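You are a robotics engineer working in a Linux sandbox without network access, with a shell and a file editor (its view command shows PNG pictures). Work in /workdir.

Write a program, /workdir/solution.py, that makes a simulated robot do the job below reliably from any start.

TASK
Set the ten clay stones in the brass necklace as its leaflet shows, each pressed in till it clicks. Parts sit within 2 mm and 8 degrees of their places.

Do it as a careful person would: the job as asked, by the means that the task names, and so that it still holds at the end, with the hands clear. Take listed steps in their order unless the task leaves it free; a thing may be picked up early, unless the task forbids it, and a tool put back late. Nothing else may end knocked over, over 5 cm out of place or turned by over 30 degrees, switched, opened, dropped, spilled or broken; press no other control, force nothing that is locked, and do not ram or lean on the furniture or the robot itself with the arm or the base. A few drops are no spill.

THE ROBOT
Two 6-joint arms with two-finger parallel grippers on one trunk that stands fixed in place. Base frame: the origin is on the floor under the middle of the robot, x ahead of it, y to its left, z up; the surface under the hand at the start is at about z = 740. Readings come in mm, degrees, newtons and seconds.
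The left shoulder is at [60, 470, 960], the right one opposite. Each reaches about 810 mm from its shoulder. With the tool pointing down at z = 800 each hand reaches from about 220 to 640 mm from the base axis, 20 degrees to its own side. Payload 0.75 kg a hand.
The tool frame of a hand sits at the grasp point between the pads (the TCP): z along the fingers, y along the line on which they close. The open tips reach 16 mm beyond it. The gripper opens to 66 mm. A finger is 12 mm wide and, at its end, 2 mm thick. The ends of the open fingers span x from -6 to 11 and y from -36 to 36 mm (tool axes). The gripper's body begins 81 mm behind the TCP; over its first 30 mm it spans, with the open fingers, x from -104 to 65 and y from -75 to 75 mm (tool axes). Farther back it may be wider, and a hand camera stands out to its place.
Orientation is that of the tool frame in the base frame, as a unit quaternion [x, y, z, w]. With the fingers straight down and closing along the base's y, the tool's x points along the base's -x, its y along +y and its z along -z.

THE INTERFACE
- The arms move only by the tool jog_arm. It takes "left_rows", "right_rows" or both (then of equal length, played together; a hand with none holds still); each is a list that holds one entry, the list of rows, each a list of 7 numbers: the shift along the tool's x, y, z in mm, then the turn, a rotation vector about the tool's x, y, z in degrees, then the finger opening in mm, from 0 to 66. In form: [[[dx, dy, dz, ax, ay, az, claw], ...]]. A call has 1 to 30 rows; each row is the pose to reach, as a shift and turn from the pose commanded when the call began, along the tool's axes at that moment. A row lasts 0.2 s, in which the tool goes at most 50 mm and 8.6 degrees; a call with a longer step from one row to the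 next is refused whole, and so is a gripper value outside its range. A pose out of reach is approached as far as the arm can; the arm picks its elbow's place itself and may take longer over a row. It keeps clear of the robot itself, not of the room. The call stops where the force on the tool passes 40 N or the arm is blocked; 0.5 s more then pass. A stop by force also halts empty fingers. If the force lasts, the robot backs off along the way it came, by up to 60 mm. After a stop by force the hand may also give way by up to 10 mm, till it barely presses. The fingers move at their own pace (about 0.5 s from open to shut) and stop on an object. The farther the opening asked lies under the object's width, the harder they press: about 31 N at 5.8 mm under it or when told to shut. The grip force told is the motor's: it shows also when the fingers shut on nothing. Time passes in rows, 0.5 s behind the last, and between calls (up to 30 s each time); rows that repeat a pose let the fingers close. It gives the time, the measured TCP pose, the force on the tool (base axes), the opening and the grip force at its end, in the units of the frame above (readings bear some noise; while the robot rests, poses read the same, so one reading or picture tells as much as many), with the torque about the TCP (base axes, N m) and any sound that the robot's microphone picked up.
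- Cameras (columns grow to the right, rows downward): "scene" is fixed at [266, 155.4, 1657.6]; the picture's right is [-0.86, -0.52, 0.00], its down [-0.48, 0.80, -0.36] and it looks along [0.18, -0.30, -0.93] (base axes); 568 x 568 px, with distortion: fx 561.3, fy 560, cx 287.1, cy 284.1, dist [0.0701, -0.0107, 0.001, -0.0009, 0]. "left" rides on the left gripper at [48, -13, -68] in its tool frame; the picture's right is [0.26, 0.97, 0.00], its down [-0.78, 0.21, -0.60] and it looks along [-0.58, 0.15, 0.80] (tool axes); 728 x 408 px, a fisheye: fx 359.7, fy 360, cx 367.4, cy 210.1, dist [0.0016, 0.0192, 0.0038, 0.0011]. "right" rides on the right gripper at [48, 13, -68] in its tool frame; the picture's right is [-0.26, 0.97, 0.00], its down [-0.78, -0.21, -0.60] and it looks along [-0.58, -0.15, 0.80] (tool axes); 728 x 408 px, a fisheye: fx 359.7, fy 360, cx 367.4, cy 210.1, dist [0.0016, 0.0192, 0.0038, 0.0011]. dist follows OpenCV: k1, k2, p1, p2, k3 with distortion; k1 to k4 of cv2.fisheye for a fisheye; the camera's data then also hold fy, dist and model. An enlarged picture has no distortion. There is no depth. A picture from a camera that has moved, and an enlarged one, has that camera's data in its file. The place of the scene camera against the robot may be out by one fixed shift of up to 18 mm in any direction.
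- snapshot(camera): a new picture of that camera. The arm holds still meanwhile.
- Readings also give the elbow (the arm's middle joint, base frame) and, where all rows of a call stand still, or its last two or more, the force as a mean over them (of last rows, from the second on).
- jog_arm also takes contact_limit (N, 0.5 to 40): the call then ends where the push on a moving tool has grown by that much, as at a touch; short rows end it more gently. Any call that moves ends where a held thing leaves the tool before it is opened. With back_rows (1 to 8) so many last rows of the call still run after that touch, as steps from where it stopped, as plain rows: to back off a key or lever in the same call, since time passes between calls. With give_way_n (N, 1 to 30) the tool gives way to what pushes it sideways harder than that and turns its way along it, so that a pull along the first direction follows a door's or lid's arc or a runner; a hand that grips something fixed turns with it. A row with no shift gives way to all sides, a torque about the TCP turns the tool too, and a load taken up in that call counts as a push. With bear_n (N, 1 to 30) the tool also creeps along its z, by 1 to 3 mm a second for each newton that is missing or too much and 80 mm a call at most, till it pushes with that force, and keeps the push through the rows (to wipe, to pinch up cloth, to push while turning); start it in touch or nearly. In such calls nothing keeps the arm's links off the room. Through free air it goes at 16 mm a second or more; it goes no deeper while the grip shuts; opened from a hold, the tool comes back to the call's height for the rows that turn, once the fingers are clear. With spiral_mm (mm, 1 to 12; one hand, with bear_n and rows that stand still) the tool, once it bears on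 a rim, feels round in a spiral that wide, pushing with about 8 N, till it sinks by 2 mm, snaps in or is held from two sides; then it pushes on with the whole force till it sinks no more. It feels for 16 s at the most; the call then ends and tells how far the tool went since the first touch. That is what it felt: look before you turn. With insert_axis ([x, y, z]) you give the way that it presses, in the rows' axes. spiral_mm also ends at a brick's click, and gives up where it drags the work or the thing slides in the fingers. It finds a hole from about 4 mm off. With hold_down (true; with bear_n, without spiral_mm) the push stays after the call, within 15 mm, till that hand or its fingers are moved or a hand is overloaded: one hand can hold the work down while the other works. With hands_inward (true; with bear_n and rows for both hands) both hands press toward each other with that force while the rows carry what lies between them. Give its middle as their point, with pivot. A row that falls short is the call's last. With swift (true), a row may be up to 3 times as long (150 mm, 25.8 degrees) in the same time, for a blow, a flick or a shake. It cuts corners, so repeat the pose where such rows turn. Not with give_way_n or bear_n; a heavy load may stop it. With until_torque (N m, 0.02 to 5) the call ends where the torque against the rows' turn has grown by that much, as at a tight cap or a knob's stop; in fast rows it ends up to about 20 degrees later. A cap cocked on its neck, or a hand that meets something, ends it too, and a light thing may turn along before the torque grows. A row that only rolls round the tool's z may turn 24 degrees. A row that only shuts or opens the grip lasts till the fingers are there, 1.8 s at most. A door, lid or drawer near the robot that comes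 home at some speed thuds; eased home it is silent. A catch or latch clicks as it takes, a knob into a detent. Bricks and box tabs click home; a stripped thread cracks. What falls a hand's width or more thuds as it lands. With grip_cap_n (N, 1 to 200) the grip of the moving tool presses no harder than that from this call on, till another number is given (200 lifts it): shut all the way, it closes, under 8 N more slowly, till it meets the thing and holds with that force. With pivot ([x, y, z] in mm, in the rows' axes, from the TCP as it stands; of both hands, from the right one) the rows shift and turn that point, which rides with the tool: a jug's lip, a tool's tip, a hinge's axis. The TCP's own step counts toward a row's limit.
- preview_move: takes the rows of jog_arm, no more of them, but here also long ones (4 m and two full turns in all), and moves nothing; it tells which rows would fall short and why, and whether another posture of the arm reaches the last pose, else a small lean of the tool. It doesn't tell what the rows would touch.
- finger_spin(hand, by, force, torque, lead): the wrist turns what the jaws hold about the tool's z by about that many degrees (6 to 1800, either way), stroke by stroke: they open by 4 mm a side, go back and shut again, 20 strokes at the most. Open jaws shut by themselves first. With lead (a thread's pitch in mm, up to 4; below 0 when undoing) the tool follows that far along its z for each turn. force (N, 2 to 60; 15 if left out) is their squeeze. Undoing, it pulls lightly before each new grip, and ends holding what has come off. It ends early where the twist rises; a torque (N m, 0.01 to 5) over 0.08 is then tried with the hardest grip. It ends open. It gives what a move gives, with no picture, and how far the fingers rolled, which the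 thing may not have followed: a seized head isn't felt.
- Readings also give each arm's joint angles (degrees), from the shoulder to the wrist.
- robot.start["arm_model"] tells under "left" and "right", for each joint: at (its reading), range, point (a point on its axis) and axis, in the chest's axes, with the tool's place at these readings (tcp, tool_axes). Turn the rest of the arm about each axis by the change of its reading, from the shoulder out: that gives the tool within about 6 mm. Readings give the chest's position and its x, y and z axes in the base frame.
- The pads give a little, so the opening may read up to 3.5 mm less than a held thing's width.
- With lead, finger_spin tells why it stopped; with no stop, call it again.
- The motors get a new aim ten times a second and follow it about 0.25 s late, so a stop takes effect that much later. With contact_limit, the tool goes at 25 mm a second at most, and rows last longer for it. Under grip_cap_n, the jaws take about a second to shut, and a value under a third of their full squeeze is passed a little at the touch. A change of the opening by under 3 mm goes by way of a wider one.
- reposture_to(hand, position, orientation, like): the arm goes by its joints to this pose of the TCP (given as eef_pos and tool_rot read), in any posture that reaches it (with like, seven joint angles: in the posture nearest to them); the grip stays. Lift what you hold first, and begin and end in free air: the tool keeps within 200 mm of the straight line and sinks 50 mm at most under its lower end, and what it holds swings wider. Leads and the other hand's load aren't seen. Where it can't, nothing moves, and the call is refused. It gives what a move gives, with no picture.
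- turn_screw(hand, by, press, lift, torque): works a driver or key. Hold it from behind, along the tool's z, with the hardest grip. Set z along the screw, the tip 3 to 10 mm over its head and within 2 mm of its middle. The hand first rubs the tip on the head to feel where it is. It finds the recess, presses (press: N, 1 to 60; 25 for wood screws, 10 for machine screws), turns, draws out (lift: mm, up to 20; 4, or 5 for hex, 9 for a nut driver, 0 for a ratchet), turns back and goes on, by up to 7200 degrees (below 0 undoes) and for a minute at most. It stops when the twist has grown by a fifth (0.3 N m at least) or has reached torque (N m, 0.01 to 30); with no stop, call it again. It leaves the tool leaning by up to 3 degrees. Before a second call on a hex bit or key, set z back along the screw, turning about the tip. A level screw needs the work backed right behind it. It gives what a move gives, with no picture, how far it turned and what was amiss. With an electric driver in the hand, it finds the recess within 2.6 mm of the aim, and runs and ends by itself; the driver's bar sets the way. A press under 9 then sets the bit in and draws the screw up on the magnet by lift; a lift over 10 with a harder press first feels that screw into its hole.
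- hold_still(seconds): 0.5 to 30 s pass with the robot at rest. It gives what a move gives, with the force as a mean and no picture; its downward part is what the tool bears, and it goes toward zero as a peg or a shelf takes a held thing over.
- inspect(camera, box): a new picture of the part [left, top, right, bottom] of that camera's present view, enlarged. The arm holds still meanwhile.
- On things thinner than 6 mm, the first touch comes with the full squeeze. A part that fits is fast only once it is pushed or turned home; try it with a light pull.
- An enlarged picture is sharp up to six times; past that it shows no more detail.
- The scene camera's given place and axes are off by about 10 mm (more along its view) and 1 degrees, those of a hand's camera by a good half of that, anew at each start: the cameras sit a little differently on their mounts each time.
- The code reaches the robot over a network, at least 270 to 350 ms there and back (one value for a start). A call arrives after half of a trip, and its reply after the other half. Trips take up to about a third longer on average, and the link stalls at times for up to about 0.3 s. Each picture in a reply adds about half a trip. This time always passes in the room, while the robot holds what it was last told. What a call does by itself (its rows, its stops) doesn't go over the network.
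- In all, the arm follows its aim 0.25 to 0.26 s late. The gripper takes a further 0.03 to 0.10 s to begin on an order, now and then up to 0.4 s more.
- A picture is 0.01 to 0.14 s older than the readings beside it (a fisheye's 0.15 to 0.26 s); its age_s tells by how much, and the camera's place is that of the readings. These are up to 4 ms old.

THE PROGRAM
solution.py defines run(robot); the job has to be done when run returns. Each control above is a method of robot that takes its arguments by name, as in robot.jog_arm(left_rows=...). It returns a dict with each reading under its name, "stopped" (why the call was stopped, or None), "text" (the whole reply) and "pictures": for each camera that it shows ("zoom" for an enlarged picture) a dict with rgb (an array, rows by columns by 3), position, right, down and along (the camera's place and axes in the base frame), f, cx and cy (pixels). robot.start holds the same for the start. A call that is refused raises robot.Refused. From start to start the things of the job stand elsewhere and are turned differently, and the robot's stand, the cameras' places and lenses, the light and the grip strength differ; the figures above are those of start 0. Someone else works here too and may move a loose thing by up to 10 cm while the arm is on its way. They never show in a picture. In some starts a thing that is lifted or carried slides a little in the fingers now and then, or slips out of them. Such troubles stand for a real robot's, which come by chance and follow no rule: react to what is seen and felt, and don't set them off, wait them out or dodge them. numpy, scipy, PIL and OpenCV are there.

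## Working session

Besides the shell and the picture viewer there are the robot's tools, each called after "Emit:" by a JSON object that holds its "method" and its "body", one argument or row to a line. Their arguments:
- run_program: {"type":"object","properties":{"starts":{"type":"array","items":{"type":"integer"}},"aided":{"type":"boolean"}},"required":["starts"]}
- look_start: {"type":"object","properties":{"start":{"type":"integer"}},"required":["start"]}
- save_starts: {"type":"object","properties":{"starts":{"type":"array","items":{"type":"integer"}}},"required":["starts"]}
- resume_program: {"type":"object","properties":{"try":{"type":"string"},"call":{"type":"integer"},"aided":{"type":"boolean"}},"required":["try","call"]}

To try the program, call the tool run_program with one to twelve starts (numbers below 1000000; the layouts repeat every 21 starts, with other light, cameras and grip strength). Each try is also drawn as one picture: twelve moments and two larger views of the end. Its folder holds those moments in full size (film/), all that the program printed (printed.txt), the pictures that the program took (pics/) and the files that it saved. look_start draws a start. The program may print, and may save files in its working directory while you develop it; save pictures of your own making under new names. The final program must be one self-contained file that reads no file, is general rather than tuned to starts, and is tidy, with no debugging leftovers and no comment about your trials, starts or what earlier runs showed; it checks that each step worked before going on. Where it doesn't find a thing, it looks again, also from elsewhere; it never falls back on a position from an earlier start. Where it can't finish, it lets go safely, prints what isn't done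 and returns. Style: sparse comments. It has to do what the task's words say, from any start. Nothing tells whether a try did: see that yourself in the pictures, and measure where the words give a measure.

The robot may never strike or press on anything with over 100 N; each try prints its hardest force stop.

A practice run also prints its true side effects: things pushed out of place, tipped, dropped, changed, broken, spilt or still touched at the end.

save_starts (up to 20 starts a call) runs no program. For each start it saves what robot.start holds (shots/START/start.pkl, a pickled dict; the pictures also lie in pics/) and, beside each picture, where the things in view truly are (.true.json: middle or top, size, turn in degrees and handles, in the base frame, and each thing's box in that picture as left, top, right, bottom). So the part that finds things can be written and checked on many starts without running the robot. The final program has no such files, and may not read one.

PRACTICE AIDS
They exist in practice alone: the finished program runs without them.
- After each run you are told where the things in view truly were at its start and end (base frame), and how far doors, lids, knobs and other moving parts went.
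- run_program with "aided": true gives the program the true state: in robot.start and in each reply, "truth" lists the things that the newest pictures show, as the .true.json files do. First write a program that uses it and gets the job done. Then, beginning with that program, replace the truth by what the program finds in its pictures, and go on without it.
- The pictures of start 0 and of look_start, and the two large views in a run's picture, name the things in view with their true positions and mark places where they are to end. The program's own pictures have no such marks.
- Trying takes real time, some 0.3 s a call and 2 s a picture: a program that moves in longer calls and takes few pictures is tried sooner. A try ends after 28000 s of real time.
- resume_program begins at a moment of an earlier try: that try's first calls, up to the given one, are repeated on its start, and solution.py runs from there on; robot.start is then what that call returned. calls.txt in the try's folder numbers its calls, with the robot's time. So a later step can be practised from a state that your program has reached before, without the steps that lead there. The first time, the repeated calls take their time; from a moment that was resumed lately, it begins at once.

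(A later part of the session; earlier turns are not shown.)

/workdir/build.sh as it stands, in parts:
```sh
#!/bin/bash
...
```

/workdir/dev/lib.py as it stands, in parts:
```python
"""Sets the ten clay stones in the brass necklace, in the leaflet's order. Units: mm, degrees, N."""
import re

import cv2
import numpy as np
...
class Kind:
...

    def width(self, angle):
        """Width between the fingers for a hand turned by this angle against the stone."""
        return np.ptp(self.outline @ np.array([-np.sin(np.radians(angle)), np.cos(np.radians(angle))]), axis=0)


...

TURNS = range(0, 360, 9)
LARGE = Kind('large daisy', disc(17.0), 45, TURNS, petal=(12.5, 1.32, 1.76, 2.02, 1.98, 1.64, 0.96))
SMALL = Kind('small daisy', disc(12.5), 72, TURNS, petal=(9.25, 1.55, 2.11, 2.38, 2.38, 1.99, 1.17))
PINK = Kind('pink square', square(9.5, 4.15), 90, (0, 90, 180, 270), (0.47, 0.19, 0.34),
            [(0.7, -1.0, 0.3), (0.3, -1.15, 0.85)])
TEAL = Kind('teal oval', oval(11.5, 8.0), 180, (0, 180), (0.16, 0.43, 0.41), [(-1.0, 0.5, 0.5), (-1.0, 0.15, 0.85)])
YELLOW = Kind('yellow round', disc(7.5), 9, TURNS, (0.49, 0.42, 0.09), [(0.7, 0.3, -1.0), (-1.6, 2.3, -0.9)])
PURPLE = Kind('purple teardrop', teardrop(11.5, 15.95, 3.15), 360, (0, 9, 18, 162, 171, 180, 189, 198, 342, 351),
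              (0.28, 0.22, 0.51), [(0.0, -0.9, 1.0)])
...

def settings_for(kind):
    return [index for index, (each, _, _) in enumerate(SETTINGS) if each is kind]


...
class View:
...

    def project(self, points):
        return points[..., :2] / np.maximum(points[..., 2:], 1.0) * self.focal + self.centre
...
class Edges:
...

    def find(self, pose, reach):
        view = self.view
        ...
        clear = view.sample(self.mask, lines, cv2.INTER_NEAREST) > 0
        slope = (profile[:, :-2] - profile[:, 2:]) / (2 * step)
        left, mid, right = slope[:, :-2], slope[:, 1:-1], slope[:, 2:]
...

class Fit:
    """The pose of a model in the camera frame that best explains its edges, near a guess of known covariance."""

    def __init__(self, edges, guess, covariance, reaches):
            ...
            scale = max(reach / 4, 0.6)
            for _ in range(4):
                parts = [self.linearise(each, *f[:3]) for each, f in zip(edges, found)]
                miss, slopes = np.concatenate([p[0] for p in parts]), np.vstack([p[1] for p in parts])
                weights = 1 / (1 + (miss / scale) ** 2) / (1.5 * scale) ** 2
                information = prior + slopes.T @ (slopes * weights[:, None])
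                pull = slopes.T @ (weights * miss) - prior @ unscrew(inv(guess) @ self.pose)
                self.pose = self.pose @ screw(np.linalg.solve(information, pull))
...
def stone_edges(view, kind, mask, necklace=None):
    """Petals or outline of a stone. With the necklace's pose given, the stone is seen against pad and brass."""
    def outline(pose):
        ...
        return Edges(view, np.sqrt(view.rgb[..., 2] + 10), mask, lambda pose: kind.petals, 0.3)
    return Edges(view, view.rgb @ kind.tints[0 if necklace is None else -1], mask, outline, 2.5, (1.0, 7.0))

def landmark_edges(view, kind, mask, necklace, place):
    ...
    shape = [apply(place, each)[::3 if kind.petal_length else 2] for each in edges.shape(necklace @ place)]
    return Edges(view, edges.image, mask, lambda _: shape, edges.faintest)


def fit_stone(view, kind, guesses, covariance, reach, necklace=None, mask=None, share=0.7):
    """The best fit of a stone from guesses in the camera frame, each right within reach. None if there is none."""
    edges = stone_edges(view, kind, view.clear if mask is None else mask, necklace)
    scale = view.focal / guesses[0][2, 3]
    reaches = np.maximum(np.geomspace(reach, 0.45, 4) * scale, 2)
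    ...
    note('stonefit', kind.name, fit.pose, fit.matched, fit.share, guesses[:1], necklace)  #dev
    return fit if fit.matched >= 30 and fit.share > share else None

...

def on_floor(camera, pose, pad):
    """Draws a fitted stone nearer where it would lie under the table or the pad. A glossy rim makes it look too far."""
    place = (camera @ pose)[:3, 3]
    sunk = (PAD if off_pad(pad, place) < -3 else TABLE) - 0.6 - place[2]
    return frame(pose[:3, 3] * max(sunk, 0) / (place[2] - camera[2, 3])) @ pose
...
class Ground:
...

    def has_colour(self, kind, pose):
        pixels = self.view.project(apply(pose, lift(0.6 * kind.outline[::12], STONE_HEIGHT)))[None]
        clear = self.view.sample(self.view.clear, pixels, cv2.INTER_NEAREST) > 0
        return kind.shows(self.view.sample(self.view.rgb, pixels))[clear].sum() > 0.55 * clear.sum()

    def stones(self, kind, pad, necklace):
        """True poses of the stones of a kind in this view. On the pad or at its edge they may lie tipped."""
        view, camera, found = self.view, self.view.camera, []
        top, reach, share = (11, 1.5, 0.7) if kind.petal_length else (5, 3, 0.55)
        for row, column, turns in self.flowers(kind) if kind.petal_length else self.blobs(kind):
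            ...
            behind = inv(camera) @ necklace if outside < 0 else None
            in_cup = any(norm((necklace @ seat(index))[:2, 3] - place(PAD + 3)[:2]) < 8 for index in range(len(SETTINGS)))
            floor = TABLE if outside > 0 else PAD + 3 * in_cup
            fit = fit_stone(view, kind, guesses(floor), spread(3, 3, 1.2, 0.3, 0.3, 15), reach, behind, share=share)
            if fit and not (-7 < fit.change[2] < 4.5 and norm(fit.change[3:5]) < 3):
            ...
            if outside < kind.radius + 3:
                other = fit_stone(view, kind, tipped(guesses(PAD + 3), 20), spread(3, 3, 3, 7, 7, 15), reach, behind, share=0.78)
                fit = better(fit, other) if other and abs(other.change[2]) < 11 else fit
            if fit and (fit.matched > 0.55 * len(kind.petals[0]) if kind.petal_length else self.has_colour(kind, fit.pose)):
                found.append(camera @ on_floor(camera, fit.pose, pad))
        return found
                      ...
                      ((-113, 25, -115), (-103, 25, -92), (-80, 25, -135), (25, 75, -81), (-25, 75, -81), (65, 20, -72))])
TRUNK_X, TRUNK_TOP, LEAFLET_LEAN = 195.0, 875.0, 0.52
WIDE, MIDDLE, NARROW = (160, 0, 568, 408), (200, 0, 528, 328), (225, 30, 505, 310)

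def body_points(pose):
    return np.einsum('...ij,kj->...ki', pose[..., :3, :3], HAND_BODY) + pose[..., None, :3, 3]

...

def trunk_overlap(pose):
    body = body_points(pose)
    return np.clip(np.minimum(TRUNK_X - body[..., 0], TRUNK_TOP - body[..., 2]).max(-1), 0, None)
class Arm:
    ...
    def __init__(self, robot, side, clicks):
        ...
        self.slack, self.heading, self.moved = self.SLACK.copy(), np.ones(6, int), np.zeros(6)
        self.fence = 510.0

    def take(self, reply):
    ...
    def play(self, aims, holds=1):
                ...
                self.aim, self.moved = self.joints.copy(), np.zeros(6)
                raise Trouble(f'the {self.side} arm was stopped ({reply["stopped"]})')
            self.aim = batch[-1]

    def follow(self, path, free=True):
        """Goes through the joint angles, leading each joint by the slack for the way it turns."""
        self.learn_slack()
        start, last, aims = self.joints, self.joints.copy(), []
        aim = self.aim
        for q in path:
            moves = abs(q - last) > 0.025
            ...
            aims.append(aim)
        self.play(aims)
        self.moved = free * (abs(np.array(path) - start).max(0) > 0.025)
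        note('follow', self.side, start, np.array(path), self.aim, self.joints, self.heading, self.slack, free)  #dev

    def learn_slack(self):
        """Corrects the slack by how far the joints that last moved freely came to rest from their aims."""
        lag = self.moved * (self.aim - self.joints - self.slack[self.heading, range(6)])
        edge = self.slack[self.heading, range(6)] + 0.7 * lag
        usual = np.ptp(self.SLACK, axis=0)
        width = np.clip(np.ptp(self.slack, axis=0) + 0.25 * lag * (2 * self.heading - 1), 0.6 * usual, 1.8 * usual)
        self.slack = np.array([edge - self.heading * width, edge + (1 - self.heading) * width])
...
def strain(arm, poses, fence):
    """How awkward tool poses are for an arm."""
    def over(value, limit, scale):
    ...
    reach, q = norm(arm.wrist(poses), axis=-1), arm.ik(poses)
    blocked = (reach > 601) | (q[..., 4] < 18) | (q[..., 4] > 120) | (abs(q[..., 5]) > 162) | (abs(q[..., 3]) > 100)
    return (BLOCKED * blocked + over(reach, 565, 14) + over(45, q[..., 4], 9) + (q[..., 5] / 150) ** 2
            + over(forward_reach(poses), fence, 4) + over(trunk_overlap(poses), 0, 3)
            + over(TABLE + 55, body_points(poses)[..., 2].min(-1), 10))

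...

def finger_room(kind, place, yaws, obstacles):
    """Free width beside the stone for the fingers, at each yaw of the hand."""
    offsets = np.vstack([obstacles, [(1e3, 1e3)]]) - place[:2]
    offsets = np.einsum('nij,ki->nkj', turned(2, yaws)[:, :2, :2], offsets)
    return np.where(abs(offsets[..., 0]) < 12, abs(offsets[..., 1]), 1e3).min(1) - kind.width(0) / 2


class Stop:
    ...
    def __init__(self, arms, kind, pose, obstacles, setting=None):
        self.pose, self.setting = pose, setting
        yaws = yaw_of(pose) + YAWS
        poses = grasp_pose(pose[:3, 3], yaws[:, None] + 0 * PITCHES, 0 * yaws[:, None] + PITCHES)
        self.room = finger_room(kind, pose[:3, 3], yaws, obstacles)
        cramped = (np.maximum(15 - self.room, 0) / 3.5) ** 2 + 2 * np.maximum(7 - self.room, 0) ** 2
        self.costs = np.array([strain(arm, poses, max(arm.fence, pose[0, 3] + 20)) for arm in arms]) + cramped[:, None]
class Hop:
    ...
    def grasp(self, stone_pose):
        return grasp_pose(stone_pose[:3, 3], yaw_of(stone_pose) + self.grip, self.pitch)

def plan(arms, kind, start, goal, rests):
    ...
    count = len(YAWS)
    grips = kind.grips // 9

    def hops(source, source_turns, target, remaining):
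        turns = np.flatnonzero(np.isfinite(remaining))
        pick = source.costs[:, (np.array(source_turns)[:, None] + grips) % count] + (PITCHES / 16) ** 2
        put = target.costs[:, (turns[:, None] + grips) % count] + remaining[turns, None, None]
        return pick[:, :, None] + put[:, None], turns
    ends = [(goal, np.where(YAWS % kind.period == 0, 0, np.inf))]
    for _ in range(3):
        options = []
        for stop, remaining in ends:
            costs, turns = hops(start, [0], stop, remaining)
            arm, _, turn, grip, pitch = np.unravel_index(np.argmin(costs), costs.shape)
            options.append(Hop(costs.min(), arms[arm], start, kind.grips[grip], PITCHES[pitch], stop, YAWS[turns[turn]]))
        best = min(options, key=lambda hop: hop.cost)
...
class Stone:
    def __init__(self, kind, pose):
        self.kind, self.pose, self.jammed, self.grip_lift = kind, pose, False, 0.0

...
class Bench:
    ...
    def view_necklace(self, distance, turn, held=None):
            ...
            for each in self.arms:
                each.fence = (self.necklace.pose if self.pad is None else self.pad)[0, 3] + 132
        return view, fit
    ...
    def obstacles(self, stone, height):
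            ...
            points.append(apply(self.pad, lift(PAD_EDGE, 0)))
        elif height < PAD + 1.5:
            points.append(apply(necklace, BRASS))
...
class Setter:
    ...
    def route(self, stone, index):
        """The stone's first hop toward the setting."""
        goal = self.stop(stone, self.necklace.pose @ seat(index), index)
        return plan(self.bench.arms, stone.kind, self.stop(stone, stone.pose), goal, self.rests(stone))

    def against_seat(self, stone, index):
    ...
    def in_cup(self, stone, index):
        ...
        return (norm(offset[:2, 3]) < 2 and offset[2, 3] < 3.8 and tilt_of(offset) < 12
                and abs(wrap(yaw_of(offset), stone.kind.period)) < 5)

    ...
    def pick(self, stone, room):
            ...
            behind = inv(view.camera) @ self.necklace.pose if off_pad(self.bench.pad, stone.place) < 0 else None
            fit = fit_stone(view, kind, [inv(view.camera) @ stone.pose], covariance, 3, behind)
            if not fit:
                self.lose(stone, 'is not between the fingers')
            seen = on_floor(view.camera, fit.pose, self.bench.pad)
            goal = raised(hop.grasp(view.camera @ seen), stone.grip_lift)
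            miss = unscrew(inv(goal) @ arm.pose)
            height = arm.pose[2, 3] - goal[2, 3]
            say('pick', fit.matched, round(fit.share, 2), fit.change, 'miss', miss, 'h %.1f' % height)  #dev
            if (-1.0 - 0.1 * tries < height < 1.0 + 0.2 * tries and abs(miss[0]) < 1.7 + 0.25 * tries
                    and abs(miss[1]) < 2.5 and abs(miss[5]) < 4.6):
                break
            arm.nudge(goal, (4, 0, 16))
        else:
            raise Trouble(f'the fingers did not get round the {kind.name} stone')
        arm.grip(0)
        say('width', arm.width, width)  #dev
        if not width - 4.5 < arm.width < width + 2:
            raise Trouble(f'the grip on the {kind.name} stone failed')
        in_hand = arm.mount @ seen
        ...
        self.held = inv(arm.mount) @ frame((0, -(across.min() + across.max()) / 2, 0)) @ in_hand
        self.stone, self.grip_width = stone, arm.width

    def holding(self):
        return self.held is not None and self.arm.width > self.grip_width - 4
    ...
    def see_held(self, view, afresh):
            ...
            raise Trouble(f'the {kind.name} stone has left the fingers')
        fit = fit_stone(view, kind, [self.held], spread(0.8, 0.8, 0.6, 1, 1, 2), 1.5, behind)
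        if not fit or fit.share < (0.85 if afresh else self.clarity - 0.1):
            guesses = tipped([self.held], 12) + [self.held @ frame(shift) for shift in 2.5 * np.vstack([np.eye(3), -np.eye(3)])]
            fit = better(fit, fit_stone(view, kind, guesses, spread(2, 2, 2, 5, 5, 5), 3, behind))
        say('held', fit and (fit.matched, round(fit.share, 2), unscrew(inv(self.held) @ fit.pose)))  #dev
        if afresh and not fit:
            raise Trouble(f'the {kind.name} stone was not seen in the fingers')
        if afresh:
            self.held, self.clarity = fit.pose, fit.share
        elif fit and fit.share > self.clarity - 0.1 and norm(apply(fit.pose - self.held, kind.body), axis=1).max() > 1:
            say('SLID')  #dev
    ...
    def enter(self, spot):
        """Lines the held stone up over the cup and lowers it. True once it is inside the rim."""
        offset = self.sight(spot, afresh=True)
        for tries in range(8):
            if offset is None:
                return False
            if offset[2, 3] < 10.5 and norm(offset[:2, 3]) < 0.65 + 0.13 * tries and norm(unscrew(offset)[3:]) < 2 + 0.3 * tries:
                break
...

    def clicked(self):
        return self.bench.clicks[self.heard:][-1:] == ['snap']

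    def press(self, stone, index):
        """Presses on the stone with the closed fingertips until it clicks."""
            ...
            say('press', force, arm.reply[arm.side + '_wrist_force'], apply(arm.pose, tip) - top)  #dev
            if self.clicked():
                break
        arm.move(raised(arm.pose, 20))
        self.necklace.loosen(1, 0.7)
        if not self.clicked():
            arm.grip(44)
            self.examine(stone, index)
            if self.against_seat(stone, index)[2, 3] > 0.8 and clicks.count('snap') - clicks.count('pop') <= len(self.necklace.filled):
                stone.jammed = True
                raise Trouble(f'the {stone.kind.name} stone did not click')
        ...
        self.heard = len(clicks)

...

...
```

```bash
cd /workdir && cat > /tmp/p1.py <<'E'
import re
def sub(f, a, b, n=1):
    p='/workdir/parts/'+f+'.py'; s=open(p).read()
    assert s.count(a)>=1, (f,a)
    assert n==0 or s.count(a)==n, (f,a,s.count(a))
    open(p,'w').write(s.replace(a,b))
E
cat > /tmp/p2.py <<'E'
exec(open('/tmp/p1.py').read())
# ---- parts
sub('20_parts','''    def width(self, angle):
        """Width between the fingers for a hand turned by this angle against the stone."""
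        return np.ptp(self.outline @ np.array([-np.sin(np.radians(angle)), np.cos(np.radians(angle))]), axis=0)
''','''    def span(self, angle):
        """From where to where the stone reaches between the fingers of a hand turned by this angle against it."""
        across = self.outline @ np.array([-np.sin(np.radians(angle)), np.cos(np.radians(angle))])
        return across.min(0), across.max(0)

    def width(self, angle):
        return np.ptp(self.span(angle), axis=0)
''')
sub('20_parts',"TEAL = Kind('teal oval', oval(11.5, 8.0), 180, (0, 180), (0.16, 0.43, 0.41), [(-1.0, 0.5, 0.5), (-1.0, 0.15, 0.85)])",
 "TEAL = Kind('teal oval', oval(11.5, 8.0), 180, QUARTERS, (0.16, 0.43, 0.41), [(-1.0, 0.5, 0.5), (-1.0, 0.15, 0.85)])")
sub('20_parts',"TURNS = range(0, 360, 9)\n","TURNS, QUARTERS = range(0, 360, 9), (0, 90, 180, 270)\n")
sub('20_parts',"""90, (0, 90, 180, 270), (0.47, 0.19, 0.34),
            [(0.7""","""90, QUARTERS, (0.47, 0.19, 0.34), [(0.7""")
sub('20_parts',"(0, 9, 18, 162, 171, 180, 189, 198, 342, 351),","QUARTERS + (9, 18, 27, 153, 162, 171, 189, 198, 207, 333, 342, 351),")
sub('20_parts','''def settings_for(kind):''','''def floor_at(place, pad, necklace):
    """Height of what a stone stands on at a place."""
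    spot = apply(inv(necklace), place)[:2]
    if any(norm(spot - (x, y)) < 0.7 * kind.radius for kind, x, y in SETTINGS):
        return PAD + CUP_FLOOR
    return PAD if off_pad(pad, place) < -3 else TABLE


def settings_for(kind):''')
# ---- vision
sub('10_geometry','import re\n','import re\nfrom functools import cached_property\n')
sub('30_vision','''    def project(self, points):''','''    @cached_property
    def bright(self):
        return (self.rgb + 10) ** 1.5

    def project(self, points):''')
sub('30_vision','''    def find(self, pose, reach):''','''    def drop(self, profile):
        return profile[:, :-2] - profile[:, 2:]

    def find(self, pose, reach):''')
sub('30_vision',"slope = (profile[:, :-2] - profile[:, 2:]) / (2 * step)","slope = self.drop(profile) / (2 * step)")
sub('30_vision','''class Fit:
''','''class ColourEdges(Edges):
    """Edges at which the colour changes, best of all by one of a stone's tints."""

    def __init__(self, view, tints, mask, shape):
        super().__init__(view, view.bright, mask, shape, 0.13, (1.0, 7.0))
        self.tints = tints

    def drop(self, profile):
        change = super().drop(profile) / 3 / profile.mean((1, 2), keepdims=True) ** (2 / 3)
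        return np.maximum((change @ self.tints.T).max(-1), 0) + 0.4 * norm(change, axis=-1)


class Fit:
''')
sub('30_vision',"    return Edges(view, view.rgb @ kind.tints[0 if necklace is None else -1], mask, outline, 2.5, (1.0, 7.0))",
 "    return ColourEdges(view, kind.tints, mask, outline)")
sub('30_vision',"Petals or outline of a stone. With the necklace's pose given, the stone is seen against pad and brass.","Petals or outline of a stone. With the necklace's pose given, a cup may hide its foot.")
sub('30_vision',"    return Edges(view, edges.image, mask, lambda _: shape, edges.faintest)\n","    edges.shape, edges.wall = lambda _: shape, (0, 0)\n    return edges\n")
sub('30_vision','''def fit_stone(view''','''def colour_share(view, kind, pose, mask):
    pixels = view.project(apply(pose, lift(np.vstack([0.3 * kind.outline[::24], 0.65 * kind.outline[::12]]), STONE_HEIGHT)))[None]
    clear = view.sample(mask, pixels, cv2.INTER_NEAREST) > 0
    return kind.shows(view.sample(view.rgb, pixels))[clear].sum() / max(clear.sum(), 1)


def fit_stone(view''')
sub('30_vision','''    edges = stone_edges(view, kind, view.clear if mask is None else mask, necklace)
    scale''','''    mask = view.clear if mask is None else mask
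    edges = stone_edges(view, kind, mask, necklace)
    if kind is YELLOW:
        covariance = covariance * (1, 1, 1, 1, 1, 1e-4)
    scale''')
sub('30_vision',"    return fit if fit.matched >= 30 and fit.share > share else None",
 "    coloured = kind.petal_length or colour_share(view, kind, fit.pose, mask) > 0.4\n    return fit if coloured and fit.matched >= 30 and fit.share > share else None")
sub('30_vision','''def on_floor(camera, pose, pad):
    """Draws a fitted stone nearer where it would lie under the table or the pad. A glossy rim makes it look too far."""
    place = (camera @ pose)[:3, 3]
    sunk = (PAD if off_pad(pad, place) < -3 else TABLE) - 0.6 - place[2]''','''def on_floor(camera, pose, pad, necklace):
    """Draws a fitted stone nearer where it would lie under what it stands on."""
    place = (camera @ pose)[:3, 3]
    sunk = floor_at(place, pad, necklace) - 0.6 - place[2]''')
sub('30_vision','''    def has_colour(self, kind, pose):
        pixels = self.view.project(apply(pose, lift(0.6 * kind.outline[::12], STONE_HEIGHT)))[None]
        clear = self.view.sample(self.view.clear, pixels, cv2.INTER_NEAREST) > 0
        return kind.shows(self.view.sample(self.view.rgb, pixels))[clear].sum() > 0.55 * clear.sum()

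''','')
sub('30_vision','''            in_cup = any(norm((necklace @ seat(index))[:2, 3] - place(PAD + 3)[:2]) < 8 for index in range(len(SETTINGS)))
            floor = TABLE if outside > 0 else PAD + 3 * in_cup
''','''            floor = floor_at(place(PAD), pad, necklace)
''')
sub('30_vision','''            if fit and (fit.matched > 0.55 * len(kind.petals[0]) if kind.petal_length else self.has_colour(kind, fit.pose)):
                found.append(camera @ on_floor(camera, fit.pose, pad))''','''            if fit and (not kind.petal_length or fit.matched > 0.55 * len(kind.petals[0])):
                found.append(camera @ on_floor(camera, fit.pose, pad, necklace))''')
# ---- arm
sub('40_arm',"TRUNK_X, TRUNK_TOP, LEAFLET_LEAN = 195.0, 875.0, 0.52","FINGER_REACH = np.array([(0, 38, 16), (0, -38, 16)])\nTRUNK_X, TRUNK_TOP, LEAFLET_LEAN = 188.0, 853.0, 0.52")
sub('40_arm','''def body_points(pose):
    return np.einsum('...ij,kj->...ki', pose[..., :3, :3], HAND_BODY)''','''def body_points(pose, body=HAND_BODY):
    return np.einsum('...ij,kj->...ki', pose[..., :3, :3], body)''')
sub('40_arm','''def trunk_overlap(pose):
    body = body_points(pose)''','''def trunk_overlap(pose):
    body = body_points(pose, np.vstack([HAND_BODY, FINGER_REACH]))''')
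sub('40_arm',"        self.fence = 510.0\n","        self.fence, self.midline = 510.0, self.WORK_CENTRE[1, 3]\n")
sub('40_arm','''                raise Trouble(f'the {self.side} arm was stopped ({reply["stopped"]})')
            self.aim = batch[-1]
''','''                raise Trouble(f'the {self.side} arm was stopped ({reply["stopped"]})')
            self.aim = batch[-1]
            if 'out of reach' in reply['text']:
                self.aim, self.moved = self.joints + self.slack[self.heading, range(6)], np.zeros(6)
                say('SHORT', reply['text'][:300])  #dev
                if norm((self.fk(last) - self.fk(self.joints))[:3, 3]) > 35:
                    raise Trouble(f'the {self.side} arm fell short')
                return
''')
sub('40_arm','''        self.play(aims)
        self.moved = free * (abs(np.array(path) - start).max(0) > 0.025)
''','''        self.moved = free * (abs(np.array(path) - start).max(0) > 0.025)
        self.play(aims)
''')
sub('40_arm','''        lag = self.moved * (self.aim - self.joints - self.slack[self.heading, range(6)])
        edge = self.slack[self.heading, range(6)] + 0.7 * lag
        usual = np.ptp(self.SLACK, axis=0)
''','''        edge, usual = self.slack[self.heading, range(6)], np.ptp(self.SLACK, axis=0)
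        lag = self.moved * np.clip(self.aim - self.joints - edge, -1.3, 1.3)
        edge = np.clip(edge + 0.7 * lag, *self.SLACK[self.heading, range(6)] + [[-2], [2]])
''')
# ---- plan
sub('60_plan','''    blocked = (reach > 601)''','''    body = body_points(poses)
    aside = np.minimum(abs(body[..., 1] - arm.midline) - 335, TABLE + 92 - body[..., 2]).max(-1)
    blocked = (reach > 601)''')
sub('60_plan',"over(TABLE + 55, body_points(poses)[..., 2].min(-1), 10))","over(TABLE + 55, body[..., 2].min(-1), 10) + np.minimum(over(aside, 0, 4), 25))")
sub('60_plan','"""How awkward tool poses are for an arm."""','"""How awkward tool poses are for an arm. Beside the work, where other things stand, the hand should keep high."""')
sub('60_plan','''def finger_room(kind, place, yaws, obstacles):
    """Free width beside the stone for the fingers, at each yaw of the hand."""
    offsets = np.vstack([obstacles, [(1e3, 1e3)]]) - place[:2]
    offsets = np.einsum('nij,ki->nkj', turned(2, yaws)[:, :2, :2], offsets)
    return np.where(abs(offsets[..., 0]) < 12, abs(offsets[..., 1]), 1e3).min(1) - kind.width(0) / 2
''','''def finger_room(kind, pose, obstacles):
    """Free width beside the stone for the fingers, at each yaw of the hand against it."""
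    offsets = np.vstack([obstacles, [(1e3, 1e3)]]) - pose[:2, 3]
    along, across = np.einsum('nij,ki->jkn', turned(2, yaw_of(pose) + YAWS)[:, :2, :2], offsets)
    low, high = kind.span(YAWS)
    gaps = np.maximum(across - high, low - across)
    return (np.maximum(gaps, -4 * gaps) + 4 * np.maximum(abs(along) - 9, 0)).min(0)
''')
sub('60_plan',"        self.pose, self.setting = pose, setting\n","        self.kind, self.pose, self.setting = kind, pose, setting\n")
sub('60_plan',"finger_room(kind, pose[:3, 3], yaws, obstacles)","finger_room(kind, pose, obstacles)")
sub('60_plan',"cramped = (np.maximum(15 - self.room, 0) / 3.5) ** 2 + 2 * np.maximum(7 - self.room, 0) ** 2","cramped = (np.maximum(15 - self.room, 0) / 3.5) ** 2 + 8 * np.maximum(7 - self.room, 0)")
sub('60_plan','''        return grasp_pose(stone_pose[:3, 3], yaw_of(stone_pose) + self.grip, self.pitch)''','''        middle = apply(stone_pose @ level(0, 0, 0, self.grip), (0, sum(self.start.kind.span(self.grip)) / 2, 0))
        return grasp_pose(middle, yaw_of(stone_pose) + self.grip, self.pitch)''')
sub('60_plan',"    grips = kind.grips // 9\n","    grips, widths = kind.grips // 9, kind.width(kind.grips)\n    unhandy = (PITCHES / 16) ** 2 + 0.8 * (widths - widths.min())[:, None]\n")
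sub('60_plan',"% count] + (PITCHES / 16) ** 2\n        put","% count] + unhandy\n        put")
# ---- bench
sub('70_bench',"self.kind, self.pose, self.jammed, self.grip_lift = kind, pose, False, 0.0","self.kind, self.pose = kind, pose\n        self.jammed, self.grip_lift, self.bad_yaws = False, 0.0, []")
sub('70_bench',"                each.fence = (self.necklace.pose if self.pad is None else self.pad)[0, 3] + 132","                each.fence, each.midline = (self.necklace.pose if self.pad is None else self.pad)[:2, 3] + (132, 0)")
sub('70_bench',"height < PAD + 1.5","height < PAD + 0.8")
E
python3 /tmp/p2.py && ./build.sh dev/harness.py && cd dev && cat > t40.py <<'E'
from util import *
C=pickle.load(open('close.pkl','rb')); K={k.name:k for k in KINDS}; R={}
for c in C:
    v=View.__new__(View); v.rgb=c['rgb'].astype('f4'); v.clear=c['clear']; v.centre=c['centre']; v.focal=c['focal']; k=K[c['kind']]
    cov,reach={'pick':(spread(3,3,1,.3,.3,4),3),'held':(spread(.8,.8,.6,1,1,2),1.5),'seated':(spread(.5,.5,1.2,2,2,2),1.5)}[c['t']]
    g=c['guess']; reaches=np.maximum(np.geomspace(reach,.45,4)*v.focal/g[2,3],2)
    F=Fit([stone_edges(v,k,v.clear,c['behind'])],g,cov,reaches)
    R.setdefault((c['t'],k.name),[]).append((F.share,colour_share(v,k,F.pose,v.clear),F.matched,c['run'],c['c']))
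for key in sorted(R):
    r=R[key]; a=np.array([x[:3] for x in r]); print(key,len(r),'share',np.percentile(a[:,0],(0,5,50)),'colour',np.percentile(a[:,1],(0,5,50)),'matched',a[:,2].min(),[x[3:] for x in r if x[1]<.45][:6])
E
python3 t40.py
```

```text
('held', 'pink square') 195 share [0.39 0.82 0.99] colour [0.84 0.88 1.  ] matched 24.0 []
('held', 'purple teardrop') 186 share [0.56 0.93 0.97] colour [0.82 0.85 0.98] matched 42.0 []
('held', 'teal oval') 184 share [0.74 0.94 0.99] colour [0.47 0.53 1.  ] matched 42.0 []
('held', 'yellow round') 156 share [0.63 0.9  0.98] colour [0.11 0.21 0.81] matched 24.0 [('012_start25', 292), ('013_start0', 262), ('013_start0', 264), ('013_start0', 266), ('013_start0', 268), ('013_start0', 288)]
('pick', 'pink square') 86 share [0.9  0.94 1.  ] colour [0.93 0.98 1.  ] matched 108.0 []
('pick', 'purple teardrop') 51 share [0.93 0.95 0.99] colour [0.89 0.91 1.  ] matched 111.0 []
('pick', 'teal oval') 68 share [0.82 0.9  1.  ] colour [0.89 0.91 1.  ] matched 98.0 []
('pick', 'yellow round') 69 share [0.71 0.97 1.  ] colour [0.47 0.61 0.98] matched 85.0 []
('seated', 'pink square') 43 share [0.72 0.88 0.95] colour [0.91 0.91 1.  ] matched 87.0 []
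('seated', 'purple teardrop') 14 share [0.85 0.87 0.97] colour [0.98 0.98 1.  ] matched 102.0 []
('seated', 'teal oval') 42 share [0.47 0.84 0.98] colour [0.47 0.93 1.  ] matched 44.0 []
('seated', 'yellow round') 30 share [0.87 0.89 0.98] colour [0.8 0.9 1. ] matched 104.0 []
```

```bash
cd /workdir && cat > /tmp/p3.py <<'E'
exec(open('/tmp/p1.py').read())
sub('30_vision',"necklace=None, mask=None, share=0.7):","necklace=None, mask=None, share=0.6, colour=0.3):")
sub('30_vision',"colour_share(view, kind, fit.pose, mask) > 0.4","colour_share(view, kind, fit.pose, mask) >= colour")
sub('30_vision',"top, reach, share = (11, 1.5, 0.7) if kind.petal_length else (5, 3, 0.55)","top, reach, share = (11, 1.5, 0.7) if kind.petal_length else (5, 3, 0.6)")
sub('30_vision',"reach, behind, share=share)","reach, behind, None, share, 0.55)")
sub('30_vision',"reach, behind, share=0.78)","reach, behind, None, 0.8, 0.55)")
J='80_job'
sub(J,'''        goal = self.stop(stone, self.necklace.pose @ seat(index), index)
        return plan(self.bench.arms, stone.kind, self.stop(stone, stone.pose), goal, self.rests(stone))
''','''        start, goal = self.stop(stone, stone.pose), self.stop(stone, self.necklace.pose @ seat(index), index)
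        for yaw in stone.bad_yaws:
            start.costs += 8 * (abs(wrap(yaw_of(stone.pose) + YAWS - yaw)) < 40)[:, None]
        return plan(self.bench.arms, stone.kind, start, goal, self.rests(stone))
''')
sub(J,"                and abs(wrap(yaw_of(offset), stone.kind.period)) < 5)","                and abs(wrap(yaw_of(offset), stone.kind.period)) < (5 if stone.kind.petal_length else 9))")
sub(J,'''            fit = fit_stone(view, kind, [inv(view.camera) @ stone.pose], covariance, 3, behind)
            if not fit:
                self.lose(stone, 'is not between the fingers')
            seen = on_floor(view.camera, fit.pose, self.bench.pad)
''','''            fit = fit_stone(view, kind, [inv(view.camera) @ stone.pose], covariance, 3, behind)
            if not fit:
                guesses = [inv(view.camera) @ frame(shift) @ stone.pose for shift in lift(4 * compass(6), 0)]
                fit = fit_stone(view, kind, guesses, covariance, 3, behind, share=0.7)
            if not fit:
                self.lose(stone, 'is not between the fingers')
            seen = on_floor(view.camera, fit.pose, self.bench.pad, self.necklace.pose)
''')
sub(J,'''            if (-1.0 - 0.1 * tries < height < 1.0 + 0.2 * tries and abs(miss[0]) < 1.7 + 0.25 * tries
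                    and abs(miss[1]) < 2.5 and abs(miss[5]) < 4.6):
                break
            arm.nudge(goal, (4, 0, 16))
        else:
            raise Trouble(f'the fingers did not get round the {kind.name} stone')
        arm.grip(0)
        say('width', arm.width, width)  #dev
        if not width - 4.5 < arm.width < width + 2:
            raise''','''            there = (-1.0 - 0.2 * tries < height < 1.0 + 0.2 * tries and abs(miss[0]) < 1.7 + 0.25 * tries
                     and abs(miss[1]) < 2.5 and abs(miss[5]) < 4.6)
            if there or tries and height > 6:
                break
            arm.nudge(goal, (4, 0, 16), free=height < 6)
        stone.bad_yaws.append(yaw_of(stone.pose) + hop.grip)
        if not there:
            raise Trouble(f'the fingers did not get round the {kind.name} stone')
        arm.grip(0)
        say('width', arm.width, width)  #dev
        if not width - 4.5 < arm.width < width + 2:
            raise''')
sub(J,"        self.stone, self.grip_width = stone, arm.width\n","        self.stone, self.grip_width = stone, arm.width\n        stone.bad_yaws.pop()\n")
sub(J,"spread(0.8, 0.8, 0.6, 1, 1, 2), 1.5, behind)","spread(0.8, 0.8, 0.6, 1, 1, 2), 1.5, behind, colour=0)")
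sub(J,"guesses, spread(2, 2, 2, 5, 5, 5), 3, behind))","guesses, spread(2, 2, 2, 5, 5, 5), 3, behind, colour=0))")
sub(J,'''        if afresh and not fit:
            raise Trouble(f'the {kind.name} stone was not seen in the fingers')
        if afresh:
            self.held, self.clarity = fit.pose, fit.share
''','''        if afresh:
            self.held, self.clarity = (fit.pose, fit.share) if fit else (self.held, 0.8)
''')
sub(J,'''        offset = self.sight(spot, afresh=True)
        for tries in range(8):
            if offset is None:
                return False
''','''        heard, offset = len(self.bench.clicks), self.sight(spot, afresh=True)
        for tries in range(8):
            if offset is None or offset[2, 3] < 4.2 or len(self.bench.clicks) > heard:
                break
''')
sub(J,'''        for _ in range(4):
            if offset is None or norm(offset[:2, 3]) > 4:
                return False
''','''        for _ in range(4):
            if self.bench.clicks[heard:][-1:] == ['snap']:
                return True
            if offset is None or norm(offset[:2, 3]) > 4:
                return False
''')
sub(J,'''    def clicked(self):
        return self.bench.clicks[self.heard:][-1:] == ['snap']

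''','')
sub(J,'''        arm.grip(0)
        arm.nudge(frame(top''','''        heard = len(clicks)
        arm.grip(0)
        arm.nudge(frame(top''')
sub(J,'''            if self.clicked():
                break
''','''            if 'snap' in clicks[heard:]:
                break
''')
sub(J,'''        if not self.clicked():
            arm.grip(44)
            self.examine(stone, index)
            if self.against_seat(stone, index)[2, 3] > 0.8 and clicks.count('snap') - clicks.count('pop') <= len(self.necklace.filled):
''','''        if clicks[heard:][-1:] != ['snap']:
            arm.grip(44)
            self.examine(stone, index)
            if clicks[self.heard:][-1:] != ['snap'] and self.against_seat(stone, index)[2, 3] > 1.3:
''')
sub(J,'''    def review(self, by_ear):
        """Looks the necklace over. Stones that may not sit fast count as loose again. True if there are none."""
        filled, clicks = self.necklace.filled, self.bench.clicks
''','''    def review(self):
        """Looks the necklace over. Stones not seen in their places count as loose again. True if there are none."""
        filled = self.necklace.filled
''')
sub(J,'''        if by_ear and clicks.count('snap') - clicks.count('pop') < len(filled):
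            doubtful = set(filled)
''','')
sub(J,'''        for last in (False, False, True):
            for kind in KINDS:
                setter.do_step(kind)
            if last or setter.review(by_ear=True):
                break
''','''        for _ in range(3):
            for kind in KINDS:
                setter.do_step(kind)
            if setter.review():
                break
''')
E
python3 /tmp/p3.py && ./build.sh dev/harness.py && cd dev && cat > t41.py <<'E'
from util import *
import json,time
ALL=json.load(open('all.json')); L=load('013_start19'); arms=[Arm(Fake(L),s,[]) for s in('left','right')]
KN={'large':LARGE,'small':SMALL,'squar':PINK,'oval ':TEAL,'round':YELLOW,'purpl':PURPLE}
for i,T in ALL.items():
    N=level(*[t for t in T if t['name']=='setting pad'][0]['centre'][:2],PAD); st=[(KN[t['name'][:5]],level(*t['centre'][:2],TABLE,t['yaw']+90)) for t in T if 'stone' in t['name']]
    for a in arms: a.fence,a.midline=N[0,3]+132,N[1,3]
    out=[]; t=time.time(); placed=[]
    for idx,(k,x,y) in enumerate(SETTINGS):
        c=[s for s in st if s[0] is k]
        if not c: continue
        s=max(c,key=lambda s:s[1][1,3]); st=[z for z in st if z is not s]; pose=s[1]
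        ob=np.vstack([apply(p,lift(kk.outline[::10],0))[:,:2] for kk,p in st+placed]+[np.zeros((0,2))])
        pad=apply(N,lift(PAD_EDGE,0))[:,:2]
        goal=Stop(arms,k,N@seat(idx),ob,idx); rests=[Stop(arms,k,N@level(*p,0),np.vstack([ob,apply(N,BRASS)[:,:2]])) for p in RESTS]; o=''
        for n in range(4):
            h=plan(arms,k,Stop(arms,k,pose,np.vstack([ob,pad]) if n==0 else ob),goal,rests); o+=f'{h.arm.side[0]}{h.pitch}'+('L' if k.width(h.grip)>k.width(0)+2 else '')+(f'({h.cost:.0f})' if n==0 else '')
            if h.stop is goal: break
            pose=h.stop.pose@level(0,0,0,h.turn); o+='>'
        out.append(k.name[0]+':'+o); placed.append((k,N@seat(idx)))
    print(i,N[:2,3],round(time.time()-t,1),' '.join(out))
E
python3 t41.py
```

```text
0 [545. -40.] 0.5 l:r-16(1) s:l-28(4) s:r-12(1) p:l28(6) p:l-8(14)>r-20 t:l-32(9) t:r-20(7) y:l-32(8) y:r-20(3) p:r-8(0)
1 [395. -40.] 0.5 l:r4(0) s:l0(1) s:r12(1) p:l8(1) p:r8(0) t:l0(0) t:r4(1) y:l-4(1) y:r0(0) p:r8(1)
2 [445. -40.] 0.5 l:r8(0) s:l-8(0) s:r0(0) p:r-32(7) p:r0(0) t:l-12(1) t:r-16(1) y:l-16(1) y:r4(0) p:l-8(1)
3 [395. -40.] 0.5 l:r-4(1) s:l0(0) s:r8(0) p:l4(0) p:r4(0) t:l0(1) t:r0(0) y:l-4(0) y:r12(1) p:l8(1)
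4 [495. -40.] 0.5 l:r-4(0) s:l-16(2) s:r0(0) p:l20(2) p:r0(1) t:l24(3) t:r4(1) y:l-24(3) y:r-12(1) p:l-24(3)
5 [395. -90.] 0.5 l:r8(0) s:l-12(1) s:r8(1) p:l-12(1) p:r0(0) t:r-8(0) t:r-16(8) y:r-8(1) y:r12(1) p:l-16(2)
6 [445. -40.] 0.5 l:r0(0) s:l-8(1) s:r4(0) p:l-8(0) p:r4(0) t:l-12(1) t:r0(0) y:r-28(4) y:r0(0) p:l8(2)
7 [495. -40.] 0.5 l:r-8(1) s:l16(2) s:r4(0) p:l20(2) p:r-28(5) t:l24(3) t:l0(13)>r-12 y:r-36(12) y:r-12(1) p:l-20(15)>r-12
8 [395. -40.] 0.4 l:r4(0) s:l0(0) s:r0(0) p:r12(1) p:r8(0) t:l0(0) t:r12(1) y:l-8(1) p:l0(0)
9 [445. -40.] 0.5 l:r0(0) s:l-8(1) s:r8(0) p:l-8(1) p:r-12(1) t:l-12(1) t:r0(0) y:l-16(1) y:r0(0) p:l8(1)
10 [445. -90.] 0.5 l:r8(0) s:l-20(2) s:r0(0) p:r-4(1) p:r4(0) t:l-28(5) t:r-8(0) y:l-24(3) y:r-16(2) p:l-28(16)>r0
11 [445. -90.] 0.5 l:r0(0) s:l-20(2) s:r8(0) p:l-20(2) p:r8(0) t:l24(5) t:r4(0) y:l24(3) y:r0(0) p:l-16(11)
12 [395. -40.] 0.5 l:r12(1) s:l8(1) s:l-16(2) p:l0(0) p:r4(0) t:l0(0) t:r0(0) y:l-4(0) y:r4(1) p:l8(1)
13 [495. -40.] 0.5 l:r-8(1) s:l-24(3) s:r0(0) p:l20(2) p:r0(0) t:l-20(5) t:r-8(1) y:l-24(3) y:r-12(1) p:l12(13)
14 [545. -40.] 0.6 l:l-28(5) s:l-28(4) s:r-12(1) p:l28(6) p:l-32(20)>r-20 t:l-32(9) t:r-16(2) y:l-32(7) y:r-20(3) p:l-20(6)
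15 [395. -40.] 0.5 l:r4(1) s:l0(0) s:r12(1) p:r-16(2) p:r4(0) t:l-4(0) t:r4(0) y:l-4(0) y:r0(0) p:l0(0)
16 [395. -40.] 0.5 l:r4(0) s:l0(0) s:r8(0) p:l8(1) p:r-12(1) t:l-12(1) t:r20(2) y:l-4(0) y:r4(1) p:l12(1)
17 [445. -40.] 0.5 l:r0(0) s:l-8(1) s:r4(1) p:l8(1) p:r0(0) t:l12(1) t:r4(0) y:l-16(1) y:r8(1) p:l-8(1)
18 [445. -90.] 0.5 l:l-24(3) s:r-4(0) s:r4(0) p:l-20(2) p:r8(0) t:r-24(3) t:r0(0) y:l-24(3) y:r4(0) p:r0(0)
19 [395. -40.] 0.5 l:r4(0) s:l8(1) s:r0(0) p:l0(0) p:r20(2) t:l-4L(10) t:r8(0) y:l8(1) y:r0(0) p:l0(0)
```

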